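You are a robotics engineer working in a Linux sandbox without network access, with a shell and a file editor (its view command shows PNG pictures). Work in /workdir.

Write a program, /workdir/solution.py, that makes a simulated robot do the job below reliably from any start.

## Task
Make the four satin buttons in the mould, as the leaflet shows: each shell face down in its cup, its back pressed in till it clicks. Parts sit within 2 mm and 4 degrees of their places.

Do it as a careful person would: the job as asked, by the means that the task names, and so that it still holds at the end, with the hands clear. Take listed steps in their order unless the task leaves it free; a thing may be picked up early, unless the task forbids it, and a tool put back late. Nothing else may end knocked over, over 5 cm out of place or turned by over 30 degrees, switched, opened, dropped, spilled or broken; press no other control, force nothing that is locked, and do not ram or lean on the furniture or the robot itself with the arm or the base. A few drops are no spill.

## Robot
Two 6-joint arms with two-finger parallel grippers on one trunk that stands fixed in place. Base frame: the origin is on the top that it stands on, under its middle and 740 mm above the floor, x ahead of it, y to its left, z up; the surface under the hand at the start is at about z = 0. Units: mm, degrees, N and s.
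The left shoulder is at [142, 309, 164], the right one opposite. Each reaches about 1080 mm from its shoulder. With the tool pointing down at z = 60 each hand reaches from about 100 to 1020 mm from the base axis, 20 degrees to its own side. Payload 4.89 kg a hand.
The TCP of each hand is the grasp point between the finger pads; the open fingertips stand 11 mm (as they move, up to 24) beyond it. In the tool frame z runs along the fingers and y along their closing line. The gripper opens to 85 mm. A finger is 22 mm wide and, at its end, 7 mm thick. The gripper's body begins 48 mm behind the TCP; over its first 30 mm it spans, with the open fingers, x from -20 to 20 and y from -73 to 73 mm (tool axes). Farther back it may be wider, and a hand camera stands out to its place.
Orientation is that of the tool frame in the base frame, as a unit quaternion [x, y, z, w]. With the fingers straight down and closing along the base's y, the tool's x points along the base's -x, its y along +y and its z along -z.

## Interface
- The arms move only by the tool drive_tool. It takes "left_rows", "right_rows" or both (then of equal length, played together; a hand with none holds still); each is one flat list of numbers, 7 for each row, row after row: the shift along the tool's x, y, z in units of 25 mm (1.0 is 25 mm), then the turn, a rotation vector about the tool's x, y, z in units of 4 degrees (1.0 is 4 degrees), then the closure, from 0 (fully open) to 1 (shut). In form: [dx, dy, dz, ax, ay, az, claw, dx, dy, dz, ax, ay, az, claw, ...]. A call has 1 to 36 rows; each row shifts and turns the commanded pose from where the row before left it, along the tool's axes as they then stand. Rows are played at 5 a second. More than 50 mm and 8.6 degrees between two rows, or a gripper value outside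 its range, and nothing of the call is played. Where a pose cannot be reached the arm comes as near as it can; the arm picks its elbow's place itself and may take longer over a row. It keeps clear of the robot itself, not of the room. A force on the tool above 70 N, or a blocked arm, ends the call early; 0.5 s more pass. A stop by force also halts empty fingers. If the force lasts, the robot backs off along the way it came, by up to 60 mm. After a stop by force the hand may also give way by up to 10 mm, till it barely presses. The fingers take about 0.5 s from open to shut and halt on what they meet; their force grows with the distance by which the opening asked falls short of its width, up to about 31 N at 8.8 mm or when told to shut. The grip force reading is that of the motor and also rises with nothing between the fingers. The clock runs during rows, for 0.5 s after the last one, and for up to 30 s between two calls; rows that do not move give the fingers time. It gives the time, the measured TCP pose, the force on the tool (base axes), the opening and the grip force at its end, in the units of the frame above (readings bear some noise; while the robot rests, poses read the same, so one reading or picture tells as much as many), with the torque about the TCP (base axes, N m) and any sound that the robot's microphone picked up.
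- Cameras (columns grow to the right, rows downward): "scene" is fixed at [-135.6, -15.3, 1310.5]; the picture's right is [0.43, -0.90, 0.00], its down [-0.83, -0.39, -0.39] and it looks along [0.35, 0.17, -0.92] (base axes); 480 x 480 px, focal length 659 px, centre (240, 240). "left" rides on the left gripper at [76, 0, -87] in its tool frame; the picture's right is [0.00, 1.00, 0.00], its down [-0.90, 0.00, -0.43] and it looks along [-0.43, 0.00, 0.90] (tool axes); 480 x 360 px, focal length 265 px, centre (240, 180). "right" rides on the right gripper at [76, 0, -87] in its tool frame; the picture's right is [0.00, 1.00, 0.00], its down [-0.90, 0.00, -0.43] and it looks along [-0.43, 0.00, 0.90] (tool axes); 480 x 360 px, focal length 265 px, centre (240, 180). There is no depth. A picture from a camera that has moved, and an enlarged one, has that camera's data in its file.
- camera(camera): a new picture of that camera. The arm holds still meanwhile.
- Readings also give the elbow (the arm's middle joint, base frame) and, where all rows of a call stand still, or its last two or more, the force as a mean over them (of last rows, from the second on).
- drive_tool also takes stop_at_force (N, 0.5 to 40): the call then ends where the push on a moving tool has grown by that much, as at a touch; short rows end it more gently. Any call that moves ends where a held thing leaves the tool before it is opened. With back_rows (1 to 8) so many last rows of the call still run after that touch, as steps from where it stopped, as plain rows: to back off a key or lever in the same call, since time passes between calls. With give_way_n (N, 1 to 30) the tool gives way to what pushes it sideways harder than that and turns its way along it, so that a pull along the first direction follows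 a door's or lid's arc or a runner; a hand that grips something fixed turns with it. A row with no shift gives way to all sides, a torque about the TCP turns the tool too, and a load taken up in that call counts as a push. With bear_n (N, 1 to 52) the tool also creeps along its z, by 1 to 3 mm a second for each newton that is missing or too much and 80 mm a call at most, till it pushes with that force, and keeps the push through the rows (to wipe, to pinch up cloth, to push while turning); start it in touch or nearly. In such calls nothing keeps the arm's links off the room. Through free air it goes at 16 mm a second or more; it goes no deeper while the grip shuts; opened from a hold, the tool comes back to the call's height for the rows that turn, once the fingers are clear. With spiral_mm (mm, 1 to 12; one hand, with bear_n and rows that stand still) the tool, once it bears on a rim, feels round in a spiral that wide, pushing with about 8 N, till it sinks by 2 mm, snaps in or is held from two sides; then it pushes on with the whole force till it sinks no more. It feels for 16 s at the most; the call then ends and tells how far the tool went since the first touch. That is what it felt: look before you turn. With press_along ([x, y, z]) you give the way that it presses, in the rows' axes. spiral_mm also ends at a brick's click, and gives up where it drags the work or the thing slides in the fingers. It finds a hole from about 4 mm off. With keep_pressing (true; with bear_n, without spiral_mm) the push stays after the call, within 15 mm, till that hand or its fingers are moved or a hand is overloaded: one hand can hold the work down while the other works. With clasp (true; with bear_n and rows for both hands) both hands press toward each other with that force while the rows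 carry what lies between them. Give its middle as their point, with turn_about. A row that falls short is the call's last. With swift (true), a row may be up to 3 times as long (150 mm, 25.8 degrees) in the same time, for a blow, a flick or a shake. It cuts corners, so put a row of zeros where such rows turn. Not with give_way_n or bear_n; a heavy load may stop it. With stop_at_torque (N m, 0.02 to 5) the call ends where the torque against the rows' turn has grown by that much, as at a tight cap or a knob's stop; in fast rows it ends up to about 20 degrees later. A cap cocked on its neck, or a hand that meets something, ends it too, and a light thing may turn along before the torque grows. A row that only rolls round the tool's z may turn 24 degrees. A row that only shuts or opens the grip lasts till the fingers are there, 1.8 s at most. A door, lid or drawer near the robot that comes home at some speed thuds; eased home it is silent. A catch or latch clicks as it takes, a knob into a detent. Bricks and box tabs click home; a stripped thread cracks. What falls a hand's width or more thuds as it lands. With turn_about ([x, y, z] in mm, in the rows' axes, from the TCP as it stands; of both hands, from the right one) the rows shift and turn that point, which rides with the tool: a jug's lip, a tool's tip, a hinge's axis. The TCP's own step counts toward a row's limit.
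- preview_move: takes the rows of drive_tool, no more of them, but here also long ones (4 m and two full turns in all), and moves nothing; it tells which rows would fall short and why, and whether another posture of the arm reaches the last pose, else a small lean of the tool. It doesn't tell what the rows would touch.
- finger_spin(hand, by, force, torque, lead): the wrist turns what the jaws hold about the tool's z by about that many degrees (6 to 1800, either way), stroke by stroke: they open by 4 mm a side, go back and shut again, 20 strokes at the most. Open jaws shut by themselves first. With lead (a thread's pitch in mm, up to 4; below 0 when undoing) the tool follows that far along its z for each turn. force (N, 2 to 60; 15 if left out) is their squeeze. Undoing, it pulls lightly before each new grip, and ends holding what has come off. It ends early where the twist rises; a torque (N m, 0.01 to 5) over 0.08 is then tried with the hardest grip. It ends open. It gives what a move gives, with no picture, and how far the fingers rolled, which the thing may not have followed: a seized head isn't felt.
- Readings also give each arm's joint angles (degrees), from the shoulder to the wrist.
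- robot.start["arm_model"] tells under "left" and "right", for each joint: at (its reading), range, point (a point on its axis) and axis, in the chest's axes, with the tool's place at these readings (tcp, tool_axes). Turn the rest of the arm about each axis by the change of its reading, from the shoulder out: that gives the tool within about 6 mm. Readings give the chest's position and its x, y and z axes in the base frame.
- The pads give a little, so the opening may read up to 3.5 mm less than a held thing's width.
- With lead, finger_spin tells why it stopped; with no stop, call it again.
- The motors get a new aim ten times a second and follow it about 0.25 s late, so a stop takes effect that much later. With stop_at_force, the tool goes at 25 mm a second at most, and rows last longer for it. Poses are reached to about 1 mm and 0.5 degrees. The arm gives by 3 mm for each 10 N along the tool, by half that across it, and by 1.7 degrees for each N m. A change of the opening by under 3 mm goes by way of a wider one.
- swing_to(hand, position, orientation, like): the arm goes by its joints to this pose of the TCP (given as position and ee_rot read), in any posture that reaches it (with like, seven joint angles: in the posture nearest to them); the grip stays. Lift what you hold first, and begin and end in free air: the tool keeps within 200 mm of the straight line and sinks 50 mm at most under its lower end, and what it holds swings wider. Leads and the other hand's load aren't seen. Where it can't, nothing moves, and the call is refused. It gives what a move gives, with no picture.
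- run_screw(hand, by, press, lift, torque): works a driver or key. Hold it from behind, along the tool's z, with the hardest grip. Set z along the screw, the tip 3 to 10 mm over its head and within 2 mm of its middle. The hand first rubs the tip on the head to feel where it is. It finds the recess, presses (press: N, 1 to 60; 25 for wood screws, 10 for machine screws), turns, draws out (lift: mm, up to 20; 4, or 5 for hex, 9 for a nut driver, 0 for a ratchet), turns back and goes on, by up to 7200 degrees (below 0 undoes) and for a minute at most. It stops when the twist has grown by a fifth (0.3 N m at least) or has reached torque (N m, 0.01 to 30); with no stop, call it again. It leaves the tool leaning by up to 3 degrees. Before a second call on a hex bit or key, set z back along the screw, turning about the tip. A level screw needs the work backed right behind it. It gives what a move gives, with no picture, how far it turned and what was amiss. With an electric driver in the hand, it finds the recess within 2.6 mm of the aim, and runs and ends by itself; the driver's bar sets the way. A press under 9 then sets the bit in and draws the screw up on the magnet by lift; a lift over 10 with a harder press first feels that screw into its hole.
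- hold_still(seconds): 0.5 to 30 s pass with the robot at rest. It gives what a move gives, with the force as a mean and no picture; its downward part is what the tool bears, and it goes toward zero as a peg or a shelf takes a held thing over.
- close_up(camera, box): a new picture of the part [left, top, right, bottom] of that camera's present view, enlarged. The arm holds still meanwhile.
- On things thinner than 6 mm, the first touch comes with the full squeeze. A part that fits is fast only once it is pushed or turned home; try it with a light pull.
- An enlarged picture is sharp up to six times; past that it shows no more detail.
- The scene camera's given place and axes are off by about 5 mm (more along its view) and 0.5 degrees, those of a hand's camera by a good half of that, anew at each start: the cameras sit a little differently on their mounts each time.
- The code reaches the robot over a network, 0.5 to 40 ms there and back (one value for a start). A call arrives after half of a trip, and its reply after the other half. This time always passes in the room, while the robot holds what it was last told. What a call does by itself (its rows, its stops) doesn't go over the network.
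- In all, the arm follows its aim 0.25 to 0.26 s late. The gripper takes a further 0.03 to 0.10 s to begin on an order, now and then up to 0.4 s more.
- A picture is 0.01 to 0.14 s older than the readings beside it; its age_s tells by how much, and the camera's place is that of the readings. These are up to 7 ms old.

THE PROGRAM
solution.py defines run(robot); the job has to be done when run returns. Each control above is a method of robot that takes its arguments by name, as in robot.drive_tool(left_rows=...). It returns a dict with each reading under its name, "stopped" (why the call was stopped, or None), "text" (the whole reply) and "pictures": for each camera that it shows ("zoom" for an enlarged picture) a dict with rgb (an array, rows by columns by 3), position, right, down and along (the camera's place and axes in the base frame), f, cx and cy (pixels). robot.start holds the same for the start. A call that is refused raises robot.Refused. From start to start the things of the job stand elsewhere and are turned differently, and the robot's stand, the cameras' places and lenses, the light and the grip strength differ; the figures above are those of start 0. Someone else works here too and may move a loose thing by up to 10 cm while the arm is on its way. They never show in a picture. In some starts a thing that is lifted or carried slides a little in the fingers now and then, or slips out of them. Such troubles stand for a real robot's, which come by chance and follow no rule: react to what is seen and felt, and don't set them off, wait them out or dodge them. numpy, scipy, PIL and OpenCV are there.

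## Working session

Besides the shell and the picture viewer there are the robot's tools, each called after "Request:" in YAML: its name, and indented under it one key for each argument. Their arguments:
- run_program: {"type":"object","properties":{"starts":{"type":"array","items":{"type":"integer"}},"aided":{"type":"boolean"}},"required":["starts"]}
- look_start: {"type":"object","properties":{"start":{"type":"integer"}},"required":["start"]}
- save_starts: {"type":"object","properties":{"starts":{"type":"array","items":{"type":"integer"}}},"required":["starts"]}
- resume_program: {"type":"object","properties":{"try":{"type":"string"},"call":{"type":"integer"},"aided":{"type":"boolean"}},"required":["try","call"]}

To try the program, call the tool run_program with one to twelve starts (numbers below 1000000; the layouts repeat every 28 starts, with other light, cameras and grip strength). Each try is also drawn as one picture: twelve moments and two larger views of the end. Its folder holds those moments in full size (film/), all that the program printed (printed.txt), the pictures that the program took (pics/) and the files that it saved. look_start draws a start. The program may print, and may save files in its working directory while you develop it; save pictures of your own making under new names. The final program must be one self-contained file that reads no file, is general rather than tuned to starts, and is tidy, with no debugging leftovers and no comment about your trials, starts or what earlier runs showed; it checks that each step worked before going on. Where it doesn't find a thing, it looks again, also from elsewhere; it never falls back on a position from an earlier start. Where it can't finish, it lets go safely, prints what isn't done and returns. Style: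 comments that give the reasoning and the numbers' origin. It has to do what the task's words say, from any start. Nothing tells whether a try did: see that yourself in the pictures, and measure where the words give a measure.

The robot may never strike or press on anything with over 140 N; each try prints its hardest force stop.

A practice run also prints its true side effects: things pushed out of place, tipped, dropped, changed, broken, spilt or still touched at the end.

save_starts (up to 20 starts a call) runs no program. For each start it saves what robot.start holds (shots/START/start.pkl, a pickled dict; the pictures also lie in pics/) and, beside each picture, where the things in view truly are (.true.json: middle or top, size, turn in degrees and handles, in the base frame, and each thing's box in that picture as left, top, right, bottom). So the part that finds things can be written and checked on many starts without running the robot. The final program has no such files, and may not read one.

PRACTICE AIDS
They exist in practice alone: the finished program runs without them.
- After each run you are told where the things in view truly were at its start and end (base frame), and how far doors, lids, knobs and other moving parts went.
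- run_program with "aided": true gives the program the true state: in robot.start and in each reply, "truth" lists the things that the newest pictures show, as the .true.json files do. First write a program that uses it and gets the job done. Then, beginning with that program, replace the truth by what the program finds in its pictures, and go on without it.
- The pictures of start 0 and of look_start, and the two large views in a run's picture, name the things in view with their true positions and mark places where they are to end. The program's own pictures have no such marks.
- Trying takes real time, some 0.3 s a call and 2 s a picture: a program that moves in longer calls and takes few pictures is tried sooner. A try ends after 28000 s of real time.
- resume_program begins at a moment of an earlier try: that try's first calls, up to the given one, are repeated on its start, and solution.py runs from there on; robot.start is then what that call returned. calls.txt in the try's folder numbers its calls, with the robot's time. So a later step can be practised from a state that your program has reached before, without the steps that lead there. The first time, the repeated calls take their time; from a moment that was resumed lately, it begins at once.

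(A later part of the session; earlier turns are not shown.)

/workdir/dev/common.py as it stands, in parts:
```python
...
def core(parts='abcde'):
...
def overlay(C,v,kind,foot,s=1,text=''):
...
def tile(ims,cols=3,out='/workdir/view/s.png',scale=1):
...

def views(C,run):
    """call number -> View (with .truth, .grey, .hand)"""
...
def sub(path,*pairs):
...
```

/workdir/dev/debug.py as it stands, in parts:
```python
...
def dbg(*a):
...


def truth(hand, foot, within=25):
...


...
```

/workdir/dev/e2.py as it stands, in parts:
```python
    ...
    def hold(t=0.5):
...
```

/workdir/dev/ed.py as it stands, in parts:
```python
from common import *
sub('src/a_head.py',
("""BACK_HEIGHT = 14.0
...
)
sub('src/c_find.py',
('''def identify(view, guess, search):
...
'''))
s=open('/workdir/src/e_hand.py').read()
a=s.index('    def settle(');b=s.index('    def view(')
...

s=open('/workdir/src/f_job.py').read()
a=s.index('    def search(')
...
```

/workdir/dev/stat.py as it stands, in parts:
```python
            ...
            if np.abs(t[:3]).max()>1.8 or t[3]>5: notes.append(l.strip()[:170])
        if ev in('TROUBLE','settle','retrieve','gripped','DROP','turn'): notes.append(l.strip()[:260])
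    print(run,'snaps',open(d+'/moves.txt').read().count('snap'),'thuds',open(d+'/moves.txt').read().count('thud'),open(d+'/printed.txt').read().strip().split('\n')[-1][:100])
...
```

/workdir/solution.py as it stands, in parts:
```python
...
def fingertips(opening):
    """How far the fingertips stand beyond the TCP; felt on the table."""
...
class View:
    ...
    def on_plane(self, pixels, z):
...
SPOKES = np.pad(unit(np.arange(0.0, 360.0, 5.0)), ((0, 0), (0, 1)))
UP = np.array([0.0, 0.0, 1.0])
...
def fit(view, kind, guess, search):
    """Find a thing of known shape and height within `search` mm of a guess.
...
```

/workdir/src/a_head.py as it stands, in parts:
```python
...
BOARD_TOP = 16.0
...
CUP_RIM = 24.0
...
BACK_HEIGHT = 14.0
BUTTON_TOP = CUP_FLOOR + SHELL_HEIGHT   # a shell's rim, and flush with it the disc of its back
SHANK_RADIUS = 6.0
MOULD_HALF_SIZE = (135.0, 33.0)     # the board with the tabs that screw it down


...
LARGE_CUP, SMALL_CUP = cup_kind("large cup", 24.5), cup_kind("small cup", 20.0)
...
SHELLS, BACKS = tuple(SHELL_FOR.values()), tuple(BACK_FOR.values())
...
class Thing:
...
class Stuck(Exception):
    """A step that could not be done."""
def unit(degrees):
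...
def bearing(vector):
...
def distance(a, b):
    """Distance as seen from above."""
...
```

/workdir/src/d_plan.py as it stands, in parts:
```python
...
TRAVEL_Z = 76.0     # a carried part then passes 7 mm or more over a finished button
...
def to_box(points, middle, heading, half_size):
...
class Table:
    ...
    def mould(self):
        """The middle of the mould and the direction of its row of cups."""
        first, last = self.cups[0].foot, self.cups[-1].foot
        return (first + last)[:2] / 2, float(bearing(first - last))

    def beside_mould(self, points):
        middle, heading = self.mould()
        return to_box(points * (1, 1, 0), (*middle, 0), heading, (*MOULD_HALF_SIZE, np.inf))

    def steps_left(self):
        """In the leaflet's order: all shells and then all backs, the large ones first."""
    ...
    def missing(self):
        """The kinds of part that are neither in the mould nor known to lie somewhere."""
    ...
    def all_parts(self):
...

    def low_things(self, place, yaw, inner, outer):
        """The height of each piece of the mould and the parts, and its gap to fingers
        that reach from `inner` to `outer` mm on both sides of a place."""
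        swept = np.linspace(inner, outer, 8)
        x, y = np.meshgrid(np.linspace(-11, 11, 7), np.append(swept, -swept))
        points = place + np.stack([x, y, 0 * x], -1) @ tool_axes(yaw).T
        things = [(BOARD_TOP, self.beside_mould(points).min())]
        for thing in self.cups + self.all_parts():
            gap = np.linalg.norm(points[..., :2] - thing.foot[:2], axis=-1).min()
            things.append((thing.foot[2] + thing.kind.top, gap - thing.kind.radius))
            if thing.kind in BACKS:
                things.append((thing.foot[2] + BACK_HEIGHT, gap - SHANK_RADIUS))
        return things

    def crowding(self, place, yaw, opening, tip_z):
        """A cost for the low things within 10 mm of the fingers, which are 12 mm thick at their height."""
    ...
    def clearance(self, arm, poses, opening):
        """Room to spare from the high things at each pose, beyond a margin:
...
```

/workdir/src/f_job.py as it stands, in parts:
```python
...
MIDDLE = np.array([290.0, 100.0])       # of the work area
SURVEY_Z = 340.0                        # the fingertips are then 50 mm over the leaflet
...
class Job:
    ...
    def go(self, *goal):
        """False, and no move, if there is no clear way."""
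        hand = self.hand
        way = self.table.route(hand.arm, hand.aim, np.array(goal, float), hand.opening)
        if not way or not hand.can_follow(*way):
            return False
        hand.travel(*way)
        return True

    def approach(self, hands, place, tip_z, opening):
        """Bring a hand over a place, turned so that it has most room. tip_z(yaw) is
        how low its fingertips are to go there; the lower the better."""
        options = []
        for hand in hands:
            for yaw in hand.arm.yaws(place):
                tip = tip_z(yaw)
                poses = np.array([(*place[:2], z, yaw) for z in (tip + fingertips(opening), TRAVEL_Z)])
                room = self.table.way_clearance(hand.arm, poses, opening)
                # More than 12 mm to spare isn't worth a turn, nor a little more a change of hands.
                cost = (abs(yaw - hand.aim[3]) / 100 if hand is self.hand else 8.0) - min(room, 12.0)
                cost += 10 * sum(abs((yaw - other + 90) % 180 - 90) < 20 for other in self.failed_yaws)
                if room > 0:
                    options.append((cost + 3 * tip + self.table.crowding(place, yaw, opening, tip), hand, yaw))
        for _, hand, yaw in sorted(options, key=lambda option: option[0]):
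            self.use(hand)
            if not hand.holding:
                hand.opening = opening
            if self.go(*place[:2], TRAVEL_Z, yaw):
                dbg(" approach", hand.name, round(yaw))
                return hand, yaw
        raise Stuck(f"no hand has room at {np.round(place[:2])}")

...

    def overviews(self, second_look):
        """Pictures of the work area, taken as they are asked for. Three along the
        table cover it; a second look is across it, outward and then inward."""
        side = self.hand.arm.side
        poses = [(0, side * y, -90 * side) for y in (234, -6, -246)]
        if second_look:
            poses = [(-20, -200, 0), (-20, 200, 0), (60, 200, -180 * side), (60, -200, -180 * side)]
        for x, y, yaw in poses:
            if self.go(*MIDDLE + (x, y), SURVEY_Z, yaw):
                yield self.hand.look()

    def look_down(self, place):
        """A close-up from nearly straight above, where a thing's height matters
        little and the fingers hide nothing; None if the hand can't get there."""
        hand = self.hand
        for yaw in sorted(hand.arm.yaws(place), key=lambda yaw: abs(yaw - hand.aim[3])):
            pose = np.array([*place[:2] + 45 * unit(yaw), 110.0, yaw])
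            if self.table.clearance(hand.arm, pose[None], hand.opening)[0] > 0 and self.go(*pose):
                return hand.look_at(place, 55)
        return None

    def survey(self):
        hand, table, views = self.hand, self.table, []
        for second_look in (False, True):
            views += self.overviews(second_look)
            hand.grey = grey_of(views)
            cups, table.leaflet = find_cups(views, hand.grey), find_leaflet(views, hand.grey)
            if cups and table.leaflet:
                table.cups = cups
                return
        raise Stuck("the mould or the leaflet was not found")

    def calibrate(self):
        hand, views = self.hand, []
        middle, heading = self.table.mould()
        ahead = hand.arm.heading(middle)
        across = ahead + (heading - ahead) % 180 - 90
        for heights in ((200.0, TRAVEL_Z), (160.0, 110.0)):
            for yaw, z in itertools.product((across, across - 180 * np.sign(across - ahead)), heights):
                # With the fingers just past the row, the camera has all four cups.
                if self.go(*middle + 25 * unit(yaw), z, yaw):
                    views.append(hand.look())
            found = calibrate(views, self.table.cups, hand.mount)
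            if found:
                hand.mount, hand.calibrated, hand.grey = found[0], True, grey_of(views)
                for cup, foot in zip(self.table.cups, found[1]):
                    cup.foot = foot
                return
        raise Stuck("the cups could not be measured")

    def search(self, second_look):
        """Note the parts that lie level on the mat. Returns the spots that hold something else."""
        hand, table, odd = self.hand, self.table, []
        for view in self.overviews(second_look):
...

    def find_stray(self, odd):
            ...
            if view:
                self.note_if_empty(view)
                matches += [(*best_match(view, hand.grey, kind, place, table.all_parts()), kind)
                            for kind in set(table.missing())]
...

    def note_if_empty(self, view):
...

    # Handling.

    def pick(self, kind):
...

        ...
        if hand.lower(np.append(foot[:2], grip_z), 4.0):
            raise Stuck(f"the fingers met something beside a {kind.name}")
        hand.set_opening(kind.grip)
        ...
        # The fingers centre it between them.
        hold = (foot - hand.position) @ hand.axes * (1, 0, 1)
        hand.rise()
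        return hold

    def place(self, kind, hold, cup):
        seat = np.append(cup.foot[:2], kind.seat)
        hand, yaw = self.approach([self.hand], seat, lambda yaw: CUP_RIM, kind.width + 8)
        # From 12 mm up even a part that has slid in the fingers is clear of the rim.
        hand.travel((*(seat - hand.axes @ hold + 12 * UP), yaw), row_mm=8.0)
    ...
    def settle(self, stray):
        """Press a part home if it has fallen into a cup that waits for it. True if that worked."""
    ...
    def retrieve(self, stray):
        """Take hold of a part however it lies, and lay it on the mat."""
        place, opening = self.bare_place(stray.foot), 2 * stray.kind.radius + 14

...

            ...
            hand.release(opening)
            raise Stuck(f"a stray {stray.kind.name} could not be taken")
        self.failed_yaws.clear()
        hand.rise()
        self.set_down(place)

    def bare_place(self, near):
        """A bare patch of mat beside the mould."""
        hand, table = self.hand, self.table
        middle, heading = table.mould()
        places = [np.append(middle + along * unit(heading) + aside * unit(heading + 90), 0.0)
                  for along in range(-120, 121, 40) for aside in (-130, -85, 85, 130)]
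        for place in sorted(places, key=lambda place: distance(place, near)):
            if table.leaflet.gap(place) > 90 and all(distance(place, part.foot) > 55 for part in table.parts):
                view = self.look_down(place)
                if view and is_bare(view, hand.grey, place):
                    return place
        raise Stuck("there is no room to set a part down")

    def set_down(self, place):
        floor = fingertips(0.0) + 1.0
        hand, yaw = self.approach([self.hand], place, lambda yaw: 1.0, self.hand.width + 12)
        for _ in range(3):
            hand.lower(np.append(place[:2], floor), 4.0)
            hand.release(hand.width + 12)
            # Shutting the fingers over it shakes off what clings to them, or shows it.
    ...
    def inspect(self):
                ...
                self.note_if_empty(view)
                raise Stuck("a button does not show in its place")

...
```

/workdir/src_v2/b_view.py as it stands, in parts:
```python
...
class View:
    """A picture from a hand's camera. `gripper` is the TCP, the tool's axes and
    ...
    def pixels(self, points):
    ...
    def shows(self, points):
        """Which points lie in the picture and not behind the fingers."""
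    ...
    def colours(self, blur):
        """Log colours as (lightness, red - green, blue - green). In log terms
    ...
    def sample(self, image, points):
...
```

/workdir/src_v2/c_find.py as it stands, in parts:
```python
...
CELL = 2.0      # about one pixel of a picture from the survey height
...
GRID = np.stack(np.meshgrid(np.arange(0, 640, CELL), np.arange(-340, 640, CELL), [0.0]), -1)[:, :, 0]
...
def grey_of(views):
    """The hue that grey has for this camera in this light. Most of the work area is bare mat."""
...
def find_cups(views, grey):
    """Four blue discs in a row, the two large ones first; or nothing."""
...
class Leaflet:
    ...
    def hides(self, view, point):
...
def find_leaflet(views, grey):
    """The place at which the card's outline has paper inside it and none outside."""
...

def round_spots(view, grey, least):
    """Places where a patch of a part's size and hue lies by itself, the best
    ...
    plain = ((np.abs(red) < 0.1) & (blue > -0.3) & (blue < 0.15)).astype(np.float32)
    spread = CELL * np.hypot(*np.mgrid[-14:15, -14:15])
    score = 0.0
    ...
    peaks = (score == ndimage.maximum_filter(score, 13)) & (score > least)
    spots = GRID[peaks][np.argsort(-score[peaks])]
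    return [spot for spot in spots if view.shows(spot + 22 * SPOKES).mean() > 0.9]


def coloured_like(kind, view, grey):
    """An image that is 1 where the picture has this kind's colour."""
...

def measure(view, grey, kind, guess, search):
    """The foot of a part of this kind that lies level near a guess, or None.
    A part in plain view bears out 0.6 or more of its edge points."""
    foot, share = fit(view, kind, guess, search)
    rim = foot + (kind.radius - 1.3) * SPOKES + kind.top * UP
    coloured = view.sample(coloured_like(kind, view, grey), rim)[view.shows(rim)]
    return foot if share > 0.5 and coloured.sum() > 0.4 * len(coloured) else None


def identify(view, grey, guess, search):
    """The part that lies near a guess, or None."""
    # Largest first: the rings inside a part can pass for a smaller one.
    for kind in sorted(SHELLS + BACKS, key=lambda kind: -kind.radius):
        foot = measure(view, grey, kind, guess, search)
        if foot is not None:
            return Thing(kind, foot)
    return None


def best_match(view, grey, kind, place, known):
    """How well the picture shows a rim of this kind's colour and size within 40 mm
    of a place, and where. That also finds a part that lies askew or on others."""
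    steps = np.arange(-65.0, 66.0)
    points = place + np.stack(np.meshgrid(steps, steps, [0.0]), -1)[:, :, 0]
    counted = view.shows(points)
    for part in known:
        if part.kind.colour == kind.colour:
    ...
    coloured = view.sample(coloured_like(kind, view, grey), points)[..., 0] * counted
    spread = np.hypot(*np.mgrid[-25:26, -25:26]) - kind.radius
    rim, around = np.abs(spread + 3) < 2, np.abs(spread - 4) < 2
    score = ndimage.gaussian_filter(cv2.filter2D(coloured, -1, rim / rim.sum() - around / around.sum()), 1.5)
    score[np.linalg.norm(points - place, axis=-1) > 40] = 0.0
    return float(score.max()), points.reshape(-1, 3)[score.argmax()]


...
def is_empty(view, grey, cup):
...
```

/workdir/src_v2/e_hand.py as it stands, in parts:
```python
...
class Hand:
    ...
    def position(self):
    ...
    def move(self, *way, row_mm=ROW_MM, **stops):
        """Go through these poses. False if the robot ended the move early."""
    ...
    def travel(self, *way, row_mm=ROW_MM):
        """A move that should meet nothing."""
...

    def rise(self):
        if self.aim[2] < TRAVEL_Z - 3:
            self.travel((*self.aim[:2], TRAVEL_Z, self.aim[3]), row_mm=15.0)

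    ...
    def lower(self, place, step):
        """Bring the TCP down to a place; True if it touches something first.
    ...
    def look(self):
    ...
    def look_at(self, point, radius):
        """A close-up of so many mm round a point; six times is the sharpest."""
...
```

```bash
cd /workdir; cat > /tmp/v.py <<'EOF'
import sys; sys.path.insert(0,'/workdir/dev')
from common import *
C=core()
ims=[]
def show(run,ns):
    V=views(C,run)
    for n in ns:
        k=min(V,key=lambda k:abs(k-n)); ims.append(overlay(C,V[k],None,None,1,f'{run} {k}'))
show('029_start83',[191,193,241]); show('029_start85',[756,758]); show('031_start88',[268])
show('031_start84',[184]); show('031_start87',[487]); show('031_start83',[270])
tile(ims,3)
EOF
python3 /tmp/v.py; grep -n "" runs/031_start84/log.txt | sed -n '28,50p' | cut -c1-330;  sed -n '/DROP large back/,+14p' runs/031_start87/log.txt | cut -c1-300
```

```text
28:[96]  flat large shell -0.1 False 0.5
29:[98]  placed [ 0.6 -0.9] [('large shell', [310.0, 210.0, 24.0], 0)]
30:[98] pick large shell [ 95.6 177.4   0. ]
31:[100]  approach right 98
32:[101]  seen ('large shell', array([ 95.5, 176.3,   0. ])) [('large shell', [95.0, 177.0, 6.0], 0)]
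33:[103]  seen None []
34:[104] TROUBLE a large shell is no longer where it was [ 95.6 177.   42.1  97.5] 51.2 []
35:[109] spot [226. -14.] ('small shell', array([225.6, -16.3,   0. ]))
36:[110] spot [238.  38.] ('small back', array([237.2,  39.8,   0. ]))
37:[111] spot [228. 162.] ('small back', array([227.9, 164.1,   0. ]))
38:[112] spot [366. 244.] ('small shell', array([366.7, 242.5,   0. ]))
39:[116] spot [162.  54.] ('large back', array([161. ,  54.2,   0. ]))
40:[117] spot [354. 348.] ('large back', array([354. , 349.2,   0. ]))
41:[118] spot [156. 158.] ('large shell', array([157.6, 156.9,   0. ]))
42:[118] pick large shell [157.6 156.9   0. ]
43:[120]  approach right 91
44:[121]  seen ('large shell', array([157.3, 156. ,   0. ])) [('large shell', [157.0, 157.0, 6.0], 0)]
45:[123]  seen ('large shell', array([157.3, 155.8,   0. ])) [('large shell', [157.0, 157.0, 6.0], 0)]
46:[136] DROP large shell path [([-79.0, 1.0, 13.0], 34)]
47:[137] TROUBLE drop [310.7 146.1 120.6  91.1] 34.0 [('large shell', [231.0, 147.0, 13.0], 34), ('large shell', [310.0, 210.0, 24.0], 0)]
48:[141] spot [238.  38.] ('small back', array([237.2,  39.8,   0. ]))
49:[142] spot [226. -14.] ('small shell', array([225.6, -16.3,   0. ]))
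50:[143] spot [310.  -6.] None
[486] DROP large back path [([69.0, -109.0, 13.0], 121), ([73.0, -123.0, 7.0], 0)]
[487] TROUBLE drop [309.8 161.5 121.   87.1] 0.2 [('large shell', [310.0, 160.0, 24.0], 0), ('large shell', [310.0, 96.0, 24.0], 0), ('small shell', [310.0, 38.0, 24.0], 0), ('small shell', [310.0, -16.0, 24.0], 0), ('largen back', [379.0, 51.0, 13.0], 121)]
[491] spot [ 386. -104.] ('small back', array([ 387.2, -102.8,    0. ]))
[492] spot [382.  36.] ('large back', array([382.4,  37.1,   0. ]))
[499] spot [274. 284.] ('small back', array([274.6, 283.9,   0. ]))
[511] matches [(0.4, array([312., 154.]), 'large back'), (0.4, array([312.,  91.]), 'large back'), (0.24, array([309.,  46.]), 'large back'), (0.24, array([308.,  -8.]), 'large back')]
[514] retrieve large back [311.9  91.1  26. ] [('large shell', [310.0, 96.0, 24.0], 0)]
[516]  approach right 110
[524]  gripped 0.0 29.0
[527] TROUBLE a stray large back could not be taken [312.4  91.3  53.4 110.2] 47.3 [('large shell', [310.0, 160.0, 24.0], 0), ('large shell', [310.0, 96.0, 24.0], 0), ('small shell', [310.0, 38.0, 24.0], 0), ('small shell', [310.0, -16.0, 24.0], 0), ('largen back', [379.0, 51.0, 13.0], 121)]
[532] spot [ 386. -104.] ('small back', array([ 387.3, -103. ,    0. ]))
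[533] spot [274. 282.] ('small back', array([274.7, 283.8,   0. ]))
[537] spot [382.  38.] ('large back', array([382.6,  37. ,   0. ]))
[538] spot [ 24. 340.] None
[553] matches [(0.4, array([312., 155.]), 'large back'), (0.41, array([312.,  91.]), 'large back'), (0.25, array([308.,  45.]), 'large back'), (0.24, array([308.,  -8.]), 'large back')]
```

View /workdir/view/s.png

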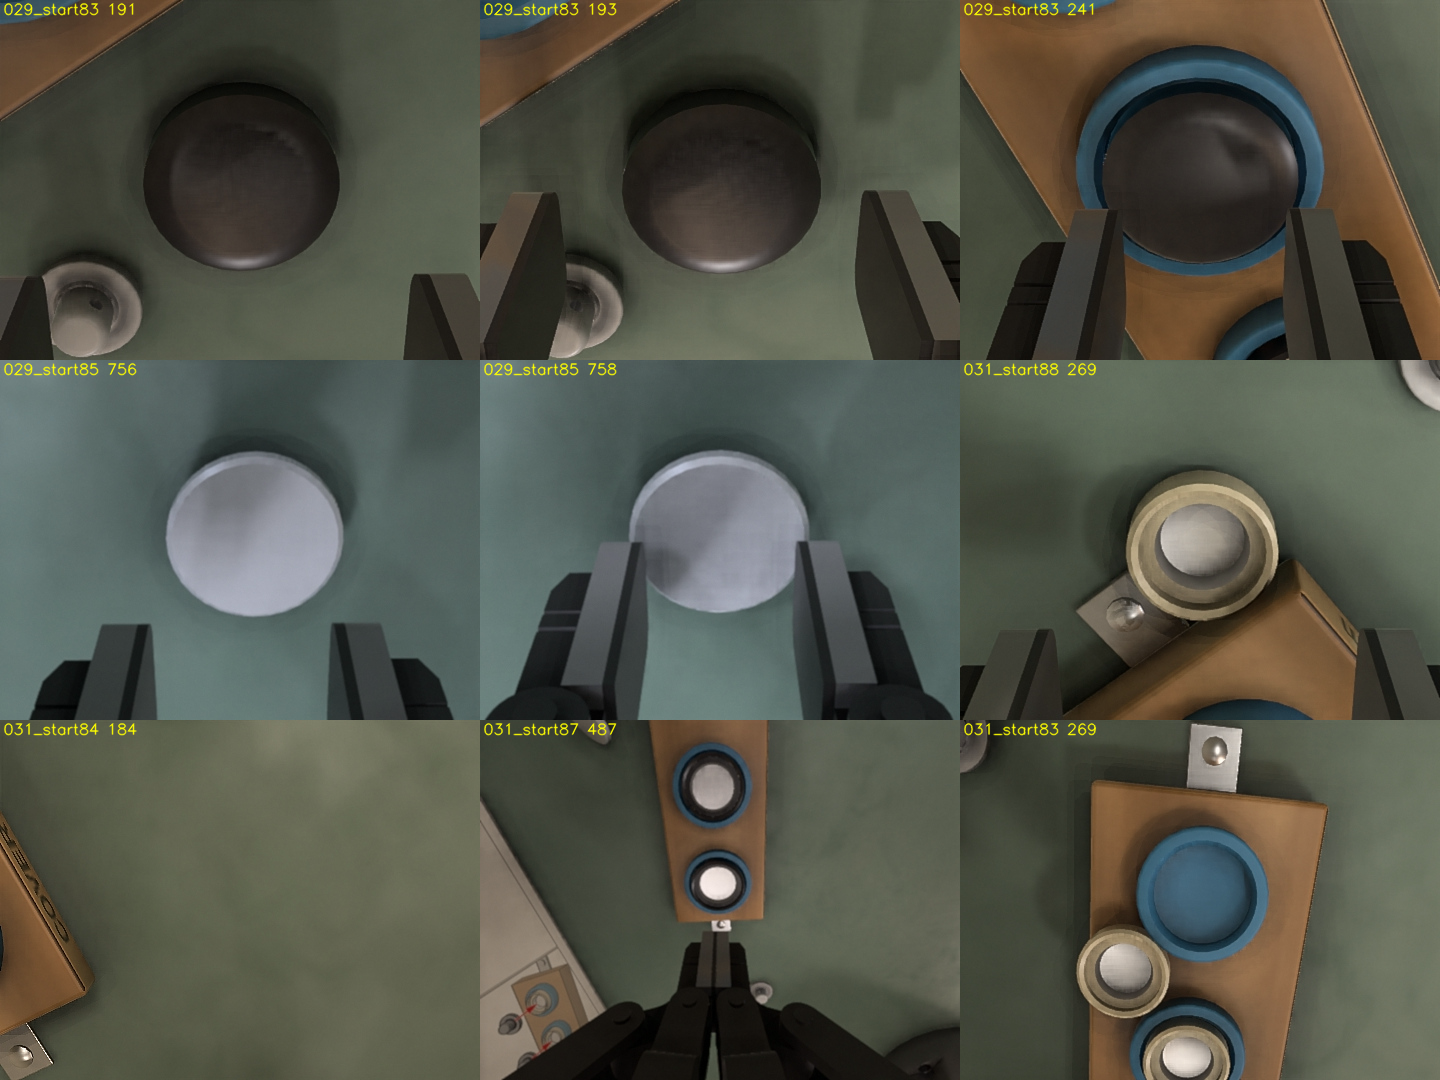

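```bash
cd /workdir; cat > /tmp/v.py <<'EOF'
import sys; sys.path.insert(0,'/workdir/dev')
from common import *
from PIL import Image
C=core()
V=views(C,'030_start88')
ks=sorted(V); print(ks[:12])
out=[]
for k in ks[3:7]:
    v=V[k]; v=C.View(v.picture,v.gripper,V[ks[12]].mount)
    for z in (16,):
        a,b=np.meshgrid(np.arange(-150,150,.25),np.arange(-45,45,.25))
        P=np.stack([310+b,72+a,0*a+z],-1)
        im=v.sample(v.picture['rgb'],P).copy()
        for x in range(-150,150,10): cv2.line(im,((x+150)*4,0),((x+150)*4,8 if x%50 else 16),(255,255,0),1)
        for s in (-1,1):
            cv2.line(im,(0,(45+s*33)*4),(1200,(45+s*33)*4),(255,0,0),1); cv2.line(im,((150+s*119)*4,0),((150+s*119)*4,360),(255,0,0),1)
        out.append(im)
Image.fromarray(np.vstack(out[:3])).save('/workdir/view/s.png')
EOF
python3 /tmp/v.py
```

```text
[7, 10, 13, 16, 19, 22, 25, 28, 29, 30, 31, 32]
```

View /workdir/view/s.png

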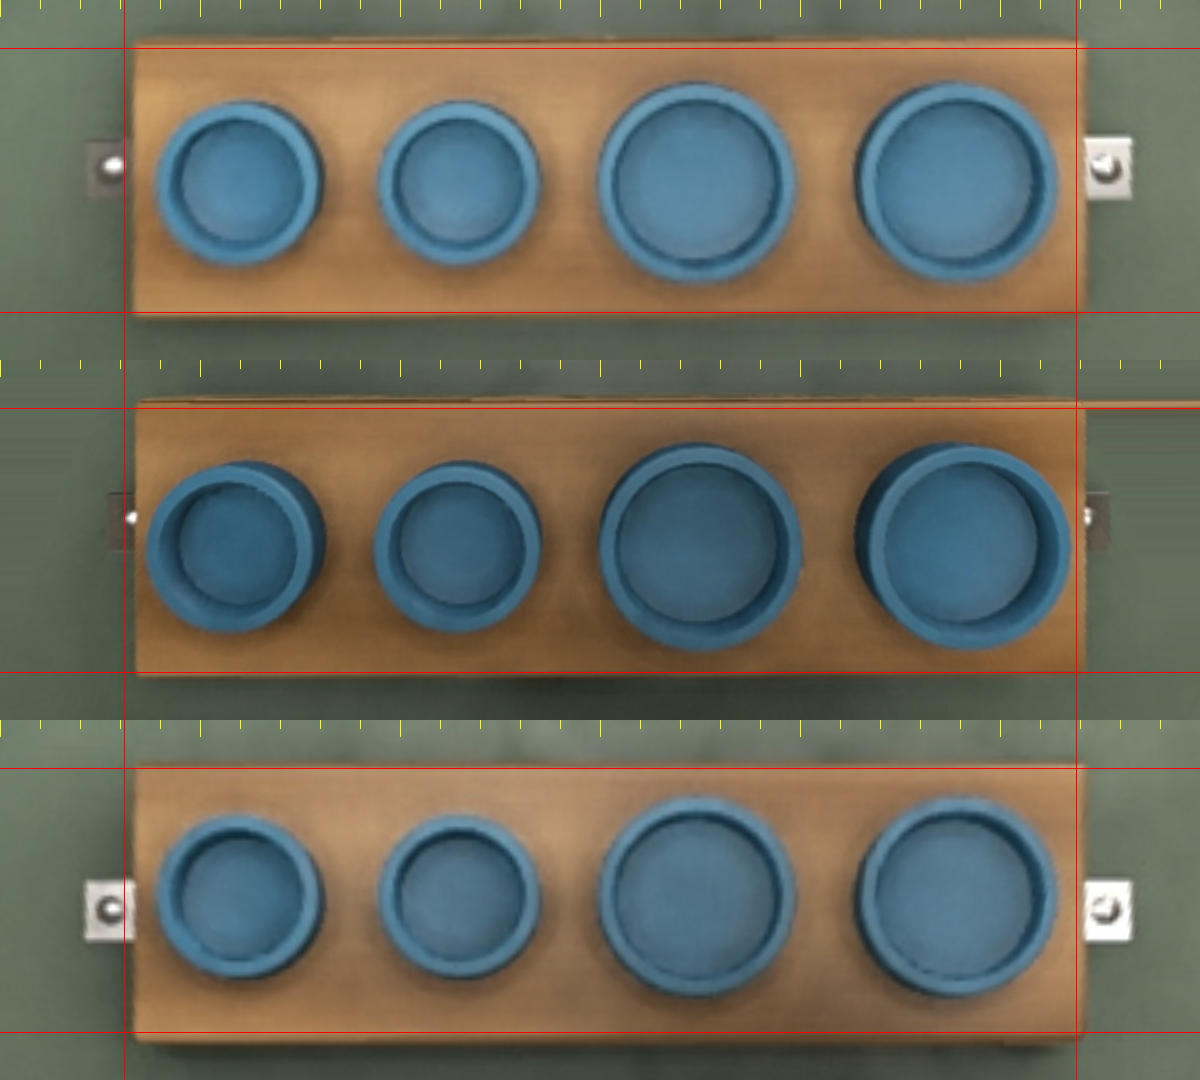

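```bash
cd /workdir; cat > /tmp/v.py <<'EOF'
import sys; sys.path.insert(0,'/workdir/dev')
from common import *
C=core()
K={'large satin button shell':C.LARGE_SHELL,'small satin button shell':C.SMALL_SHELL}
rows=[]
for d in sorted(glob.glob('/workdir/runs/03[01]_*'))+sorted(glob.glob('/workdir/runs/029_*')):
    run=os.path.basename(d); V=views(C,run)
    for n,v in V.items():
        if v.grey is None or v.picture['f']<300 or not v.truth: continue
        col=None
        for t in v.truth:
            if t['name'] in K and (t['tilt']<3 or t['tilt']>177):
                k=K[t['name']]; foot=np.array(t['centre'],float)-[0,0,5.8]
                if any('back' in u['name'] and C.distance(u['centre'],foot)<25 for u in v.truth if 'centre' in u): continue
                if np.abs(v.pixels(foot+7*C.UP)-v.size/2).max()>60 or foot[2]>20: continue
                if col is None: col=v.colours(1.0)-np.append(0,v.grey)
                inner=(foot+7*C.UP+np.linspace(.2,1,4)[:,None,None]*(k.radius-9)*C.SPOKES).reshape(-1,3)
                rim=foot+(k.radius-1.3)*C.SPOKES+k.top*C.UP
                if v.shows(inner).mean()<.3: continue
                a=np.median(v.sample(col,inner)[v.shows(inner)],0); b=np.median(v.sample(col,rim)[v.shows(rim)],0)
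                m=v.sample(C.coloured_like(C.LARGE_BACK,v,v.grey),inner)[v.shows(inner)].mean()
                own=v.sample(C.coloured_like(k,v,v.grey),inner)[v.shows(inner)].mean()
                rows.append((k.colour,t['tilt']>90,v.gripper[0][2]>200,*(a-b),m,own,run,n))
np.set_printoptions(precision=2,suppress=True,linewidth=200)
for key in sorted({r[:3] for r in rows}):
    a=np.array([r[3:8] for r in rows if r[:3]==key]); print(key,len(a)); print(np.percentile(a,[0,2,50,98,100],axis=0).T)
print([r[-2:] for r in rows if not r[1] and r[7]>.5][:20])
EOF
python3 /tmp/v.py; grep -h "matches" runs/031*/log.txt runs/029*/log.txt | python3 -c "
import sys,re
print(sorted(max((float(a),k) for a,k in re.findall(r\"\((\d\.\d+), array\(.*?\), '(.*?)'\",l)) for l in sys.stdin))" | sed 's/large /L/g;s/small /S/g'
```

```text
('black', False, np.False_) 213
[[ 0.51  0.91  1.44  1.75  1.83]
 [-0.06 -0.05 -0.01  0.03  0.05]
 [-0.05 -0.03  0.03  0.08  0.09]
 [ 0.68  0.93  0.99  1.    1.  ]
 [ 0.    0.    0.01  0.07  0.32]]
('black', False, np.True_) 76
[[ 0.05  0.2   1.34  1.82  1.9 ]
 [-0.1  -0.08 -0.    0.06  0.07]
 [-0.04 -0.03  0.02  0.07  0.08]
 [ 0.07  0.22  0.99  1.    1.  ]
 [ 0.    0.    0.    0.31  0.35]]
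('black', True, np.False_) 12
[[-0.26 -0.25  0.2   0.45  0.45]
 [-0.   -0.    0.01  0.07  0.08]
 [-0.03 -0.03 -0.01  0.06  0.06]
 [ 0.    0.    0.    0.2   0.21]
 [ 0.79  0.8   1.    1.    1.  ]]
('black', True, np.True_) 2
[[ 0.75  0.75  0.77  0.78  0.78]
 [-0.02 -0.02 -0.01 -0.01 -0.01]
 [ 0.04  0.04  0.05  0.05  0.05]
 [ 0.17  0.17  0.17  0.17  0.17]
 [ 0.83  0.83  0.83  0.83  0.83]]
('ivory', False, np.False_) 177
[[-0.38 -0.02  0.43  0.78  0.82]
 [-0.09 -0.08 -0.05 -0.02 -0.01]
 [ 0.06  0.08  0.16  0.2   0.21]
 [ 0.46  0.82  0.97  1.    1.  ]
 [ 0.    0.    0.    0.    0.  ]]
('ivory', False, np.True_) 153
[[-0.59 -0.41  0.33  0.56  0.59]
 [-0.12 -0.12 -0.06  0.    0.01]
 [ 0.06  0.09  0.18  0.22  0.24]
 [ 0.    0.    1.    1.    1.  ]
 [ 0.    0.    0.    0.    0.07]]
[]
[(0.4, 'Lback'), (0.41, 'Lback'), (0.41, 'Lback'), (0.41, 'Lback'), (0.41, 'Lback'), (0.55, 'Lshell'), (0.55, 'Sback'), (0.56, 'Sshell'), (0.59, 'Lback'), (0.65, 'Lshell'), (0.67, 'Lback'), (0.69, 'Lback'), (0.71, 'Sshell'), (0.75, 'Sshell'), (0.76, 'Lshell'), (0.76, 'Lshell'), (0.76, 'Lshell'), (0.76, 'Sshell'), (0.77, 'Sshell'), (0.79, 'Sshell'), (0.8, 'Lshell'), (0.8, 'Sshell'), (0.81, 'Sshell'), (0.82, 'Lshell'), (0.83, 'Lshell'), (0.83, 'Lshell'), (0.83, 'Lshell'), (0.83, 'Lshell'), (0.83, 'Lshell'), (0.83, 'Lshell'), (0.84, 'Lshell'), (0.84, 'Lshell'), (0.84, 'Lshell'), (0.84, 'Sshell'), (0.84, 'Sshell'), (0.84, 'Sshell'), (0.84, 'Sshell'), (0.84, 'Sshell'), (0.84, 'Sshell'), (0.84, 'Sshell'), (0.85, 'Lshell'), (0.85, 'Lshell'), (0.85, 'Lshell'), (0.85, 'Sback'), (0.85, 'Sback'), (0.86, 'Sback'), (0.87, 'Sback'), (0.91, 'Lback'), (0.92, 'Lback'), (0.92, 'Lback'), (0.92, 'Lback'), (0.93, 'Sback'), (0.93, 'Sback'), (0.93, 'Sback'), (0.94, 'Sback')]
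```

```bash
cd /workdir; cat > /tmp/e.py <<'EOF'
import sys,re; sys.path.insert(0,'/workdir/dev')
from common import sub
def between(path,a,b,new):
    s=open('/workdir/'+path).read(); i=s.index(a); j=s.index(b,i); open('/workdir/'+path,'w').write(s[:i]+new+s[j:])
sub('src/a_head.py',
('''MOULD_HALF_SIZE = (135.0, 33.0)     # the board with the tabs that screw it down
''','''BOARD_HALF_SIZE = (119.0, 34.5)
TABS_HALF_SIZE, TABS_TOP = (136.0, 7.5), 5.0    # they screw the board down at both ends
'''))
sub('src/d_plan.py',
('''        """The middle of the mould and the direction of its row of cups."""
        first, last = self.cups[0].foot, self.cups[-1].foot
        return (first + last)[:2] / 2, float(bearing(first - last))

    def beside_mould(self, points):
        middle, heading = self.mould()
        return to_box(points * (1, 1, 0), (*middle, 0), heading, (*MOULD_HALF_SIZE, np.inf))
''','''        """The middle of the mould, halfway between its outermost rims, and the direction of its row."""
        first, last = self.cups[0].foot, self.cups[-1].foot
        heading = float(bearing(first - last))
        return ((first + last)[:2] + (LARGE_CUP.radius - SMALL_CUP.radius) * unit(heading)) / 2, heading

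    def beside_mould(self, points, half_size=BOARD_HALF_SIZE):
        middle, heading = self.mould()
        return to_box(points * (1, 1, 0), (*middle, 0), heading, (*half_size, np.inf))
'''),
('''        things = [(BOARD_TOP, self.beside_mould(points).min())]
''','''        things = [(BOARD_TOP, self.beside_mould(points).min()),
                  (TABS_TOP, self.beside_mould(points, TABS_HALF_SIZE).min())]
'''),
('''    def low_things(''','''    def highest(self):
        """The top of the mould with what is in it."""
        return max([BUTTON_TOP] + [part.foot[2] + BACK_HEIGHT for part in self.all_parts() if part.kind in BACKS])

    def low_things('''))
sub('src/e_hand.py',
('''    def rise(self):
        if self.aim[2] < TRAVEL_Z - 3:
            self.travel((*self.aim[:2], TRAVEL_Z, self.aim[3]), row_mm=15.0)''','''    def rise(self, z=TRAVEL_Z):
        if self.aim[2] < z - 3:
            self.travel((*self.aim[:2], z, self.aim[3]), row_mm=15.0)'''))

between('src/c_find.py','def round_spots','    spread = CELL','''def uncovered(view, points, parts):
    """Which points of a level grid show, and are not covered by one of these parts."""
    shown = view.shows(points)
    for part in parts:
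        middle = view.on_plane(view.pixels(part.foot + part.kind.top * UP), points[0, 0, 2])
        shown &= np.linalg.norm(points - middle, axis=-1) > part.kind.radius + 1
    return shown


def round_spots(view, grey, least, known=()):
    """Scores and places of patches of a part's size and hue, the best first.
    A part that lies by itself in plain view scores about 0.9."""
    points = GRID + 5 * UP
    red, blue = np.moveaxis(view.sample(view.colours(0.7), points)[..., 1:] - grey, -1, 0)
    # Black, metal and ivory pass; the mat, the wood, the cups and yellow card don't.
    plain = ((np.abs(red) < 0.1) & (blue > -0.3) & (blue < 0.15) & uncovered(view, points, known)).astype(np.float32)
''')
sub('src/c_find.py',
('''    spots = GRID[peaks][np.argsort(-score[peaks])]
    return [spot for spot in spots if view.shows(spot + 22 * SPOKES).mean() > 0.9]
''','''    spots = sorted(zip(score[peaks], GRID[peaks]), key=lambda spot: -spot[0])
    return [(value, spot) for value, spot in spots if view.shows(spot + 22 * SPOKES).mean() > 0.9]
'''))
between('src/c_find.py','def measure(','def identify','''def measure(view, grey, kind, guess, search):
    """The foot of a part of this kind that lies level and right way up near a guess,
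    or None. A part in plain view bears out 0.6 or more of its edge points."""
    foot, share = fit(view, kind, guess, search)
    image = coloured_like(kind, view, grey)

    def coloured(radius, height):
        ring = foot + radius * SPOKES + height * UP
        shown = view.shows(ring)
        return view.sample(image, ring)[shown].sum() / max(shown.sum(), 1)

    # A shell that lies face down has bare metal in its middle, not satin.
    face_up = kind in SHELLS and coloured(0.6 * (kind.radius - 9), 7.0) > 0.65
    return foot if share > 0.5 and coloured(kind.radius - 1.3, kind.top) > 0.4 and not face_up else None


''')
between('src/c_find.py','def best_match(','    spread = np.hypot(*np.mgrid[-25','''def best_match(view, grey, kind, place, known):
    """How well the picture shows a rim of this kind's colour and size within 30 mm
    of a place, and where. That also finds a part that lies askew or on others."""
    steps = np.arange(-55.0, 56.0)
    points = place + np.stack(np.meshgrid(steps, steps, [0.0]), -1)[:, :, 0]
    coloured = view.sample(coloured_like(kind, view, grey), points)[..., 0] * uncovered(view, points, known)
''')
sub('src/c_find.py',('axis=-1) > 40] = 0.0','axis=-1) > 30] = 0.0'))

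between('src/f_job.py','    def overviews(','    def look_down','''    def overviews(self):
        """Pictures of the work area, taken as they are asked for. The first three, along
        the table, cover it. The others look across it, outward and then inward."""
        side = self.hand.arm.side
        poses = [(0, side * y, -90 * side) for y in (234, -6, -246)]
        poses += [(-20, -200, 0), (-20, 200, 0), (60, 200, -180 * side), (60, -200, -180 * side)]
        for x, y, yaw in poses:
            if self.go(*MIDDLE + (x, y), SURVEY_Z, yaw):
                yield self.hand.look()

''')
between('src/f_job.py','    def survey(','    def calibrate','''    def survey(self):
        hand, table, overviews = self.hand, self.table, self.overviews()
        views = list(itertools.islice(overviews, 2))
        for view in overviews:
            views.append(view)
            hand.grey = grey_of(views)
            cups, table.leaflet = find_cups(views, hand.grey), find_leaflet(views, hand.grey)
            if cups and table.leaflet:
                table.cups = cups
                return
        raise Stuck("the mould or the leaflet was not found")

''')
between('src/f_job.py','    def search(','    # Handling.','''    def search(self):
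        """Note anew the parts that lie level on the mat, till none is missing. Returns the overviews."""
        hand, table, views = self.hand, self.table, []
        table.parts.clear()
        for view in self.overviews():
            views.append(view)
            for cup in table.cups:
                if is_empty(view, hand.grey, cup):
                    cup.holds.clear()
            for _, spot in round_spots(view, hand.grey, 0.55):
                known = any(distance(spot, part.foot) < 15 for part in table.parts)
                on_mould = table.beside_mould(view.on_plane(view.pixels(spot), BOARD_TOP + 7)) < 2
                if known or on_mould or table.leaflet.hides(view, spot):
                    continue
                part = identify(hand.look_at(spot + 5 * UP, 35), hand.grey, spot, 6.0)
                dbg("spot", spot[:2], part and (part.kind.name, part.foot.round(1)))
                if part and part.kind in table.missing():
                    table.parts.append(part)
                if not table.missing():
                    return views
            if not table.missing():
                break
        return views

    def find_stray(self, kind, views):
        """A missing part that lies on the mould, askew or on another, or None."""
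        hand, table, matches = self.hand, self.table, []
        # A back in its shell doesn't show as a spot of its own, so the cups that wait for one come first.
        waiting = [cup for cup, wanted in table.steps_left() if wanted is kind and cup.holds]
        known = [part for part in table.all_parts()
                 if part.kind in BACKS or all(distance(part.foot, cup.foot) > 1 for cup in waiting)]
        places = [cup.foot for cup in waiting]
        spots = [(score, spot) for view in views for score, spot in round_spots(view, hand.grey, 0.2, table.all_parts())
                 if not table.leaflet.hides(view, spot)]
        for _, spot in sorted(spots, key=lambda spot: -spot[0]):
            if all(distance(spot, place) > 20 for place in places):
                places.append(spot)

        def match(place):
            place = np.append(place[:2], 26.0 if table.beside_mould(place) < 0 else 10.0)
            view = self.look_down(place)
            return best_match(view, hand.grey, kind, place, known) if view else (0.0, place)

        # Parts score 0.55 to 0.95, and other things 0.4 at the most.
        for place in places[:8]:
            matches.append(match(place))
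            if matches[-1][0] > 0.7:
                break
        dbg("matches", kind.name, [(round(m[0], 2), m[1][:2].round().tolist()) for m in matches])
        score, place = max(matches, key=lambda match: match[0], default=(0.0, None))
        return Thing(kind, match(place)[1]) if score > 0.45 else None

    def take_stock(self):
        """Find all loose parts, and bring those that have strayed to where they can be taken."""
        for _ in range(3):
            views = self.search()
            stray = next(filter(None, (self.find_stray(kind, views) for kind in self.table.missing())), None)
            if not stray:
                return
            if not self.settle(stray) and not self.retrieve(stray):
                self.draw_out(stray)

''')
sub('src/f_job.py',
('''    def approach(self, hands, place, tip_z, opening):
        """Bring a hand over a place, turned''','''    def approach(self, hands, place, tip_z, opening, z=TRAVEL_Z):
        """Bring a hand over a place at height z, turned'''),
('''[(*place[:2], z, yaw) for z in (tip + fingertips(opening), TRAVEL_Z)]''','''[(*place[:2], tip + fingertips(opening), yaw), (*place[:2], z, yaw)]'''),
('''            if self.go(*place[:2], TRAVEL_Z, yaw):''','''            if self.go(*place[:2], z, yaw):'''),
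('''            raise Stuck(f"the fingers met something''','''            self.draw_out(Thing(kind, foot))
            raise Stuck(f"the fingers met something'''),
('''        hold = (foot - hand.position) @ hand.axes * (1, 0, 1)
        hand.rise()
        return hold
''','''        return (foot - hand.position) @ hand.axes * (1, 0, 1)
'''),
('''        hand, yaw = self.approach([self.hand], seat, lambda yaw: CUP_RIM, kind.width + 8)
''','''        z = self.table.highest() + 8 + hold[2]
        self.hand.rise(z)
        hand, yaw = self.approach([self.hand], seat, lambda yaw: CUP_RIM, kind.width + 8, z)
'''),
('''        """Take hold of a part however it lies, and lay it on the mat."""''','''        """Take hold of a part however it lies, and lay it on the mat. True if that worked."""'''),
('''            raise Stuck(f"a stray {stray.kind.name} could not be taken")
''','''            return False
'''),
('''        self.set_down(place)

''','''        self.set_down(place)
        return True

    def draw_out(self, part):
        """Where the fingers can't get round a part, they press on it, shut, and draw it into the open."""
        self.hand.rise()
        if any(distance(part.foot, cup.foot) < 8 for cup in self.table.cups):
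            return
        dbg("draw", part.kind.name, part.foot.round(1), truth(self.hand, part.foot))
        hand, _ = self.approach(self.hands, part.foot, lambda yaw: 7.0, 0.0)
        if hand.lower(np.append(part.foot[:2], fingertips(0.0) + 2), 3.0):
            start = hand.aim - (0, 0, 2, 0)     # which makes a push of about 7 N
            ends = start + 35 * np.pad(SPOKES[::3], ((0, 0), (0, 1)))
            ends = ends[self.table.clearance(hand.arm, ends, 0.0) > 0]
            end = min(ends, default=start, key=lambda end: sum(
                self.table.crowding(point, 0.0, 0.0, 0.0) for point in np.linspace(start, end, 4)[:, :3]))
            hand.move(start, end, row_mm=4.0, stop_at_force=20.0)
        hand.rise()
        hand.look(); dbg(" drawn", hand.position.round(), truth(hand, hand.position, 50))

'''),
('''                self.note_if_empty(view)
                raise Stuck("a button''','''                raise Stuck("a button'''),
)
sub('dev/drops.py',('''        hand = self.hand
        goal''','''        hand = self.hand
        hand.rise(self.table.highest() + 8 + hold[2])
        goal'''))
sub('dev/stat.py',("'DROP','turn'","'DROP','turn','draw','drawn','matches'"))
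EOF
python3 /tmp/e.py; sh dev/build.sh; cat src/[a-f]_*.py dev/debug.py dev/drops.py > solution.py; python3 -c "import solution"
```

```text
(no output)
```

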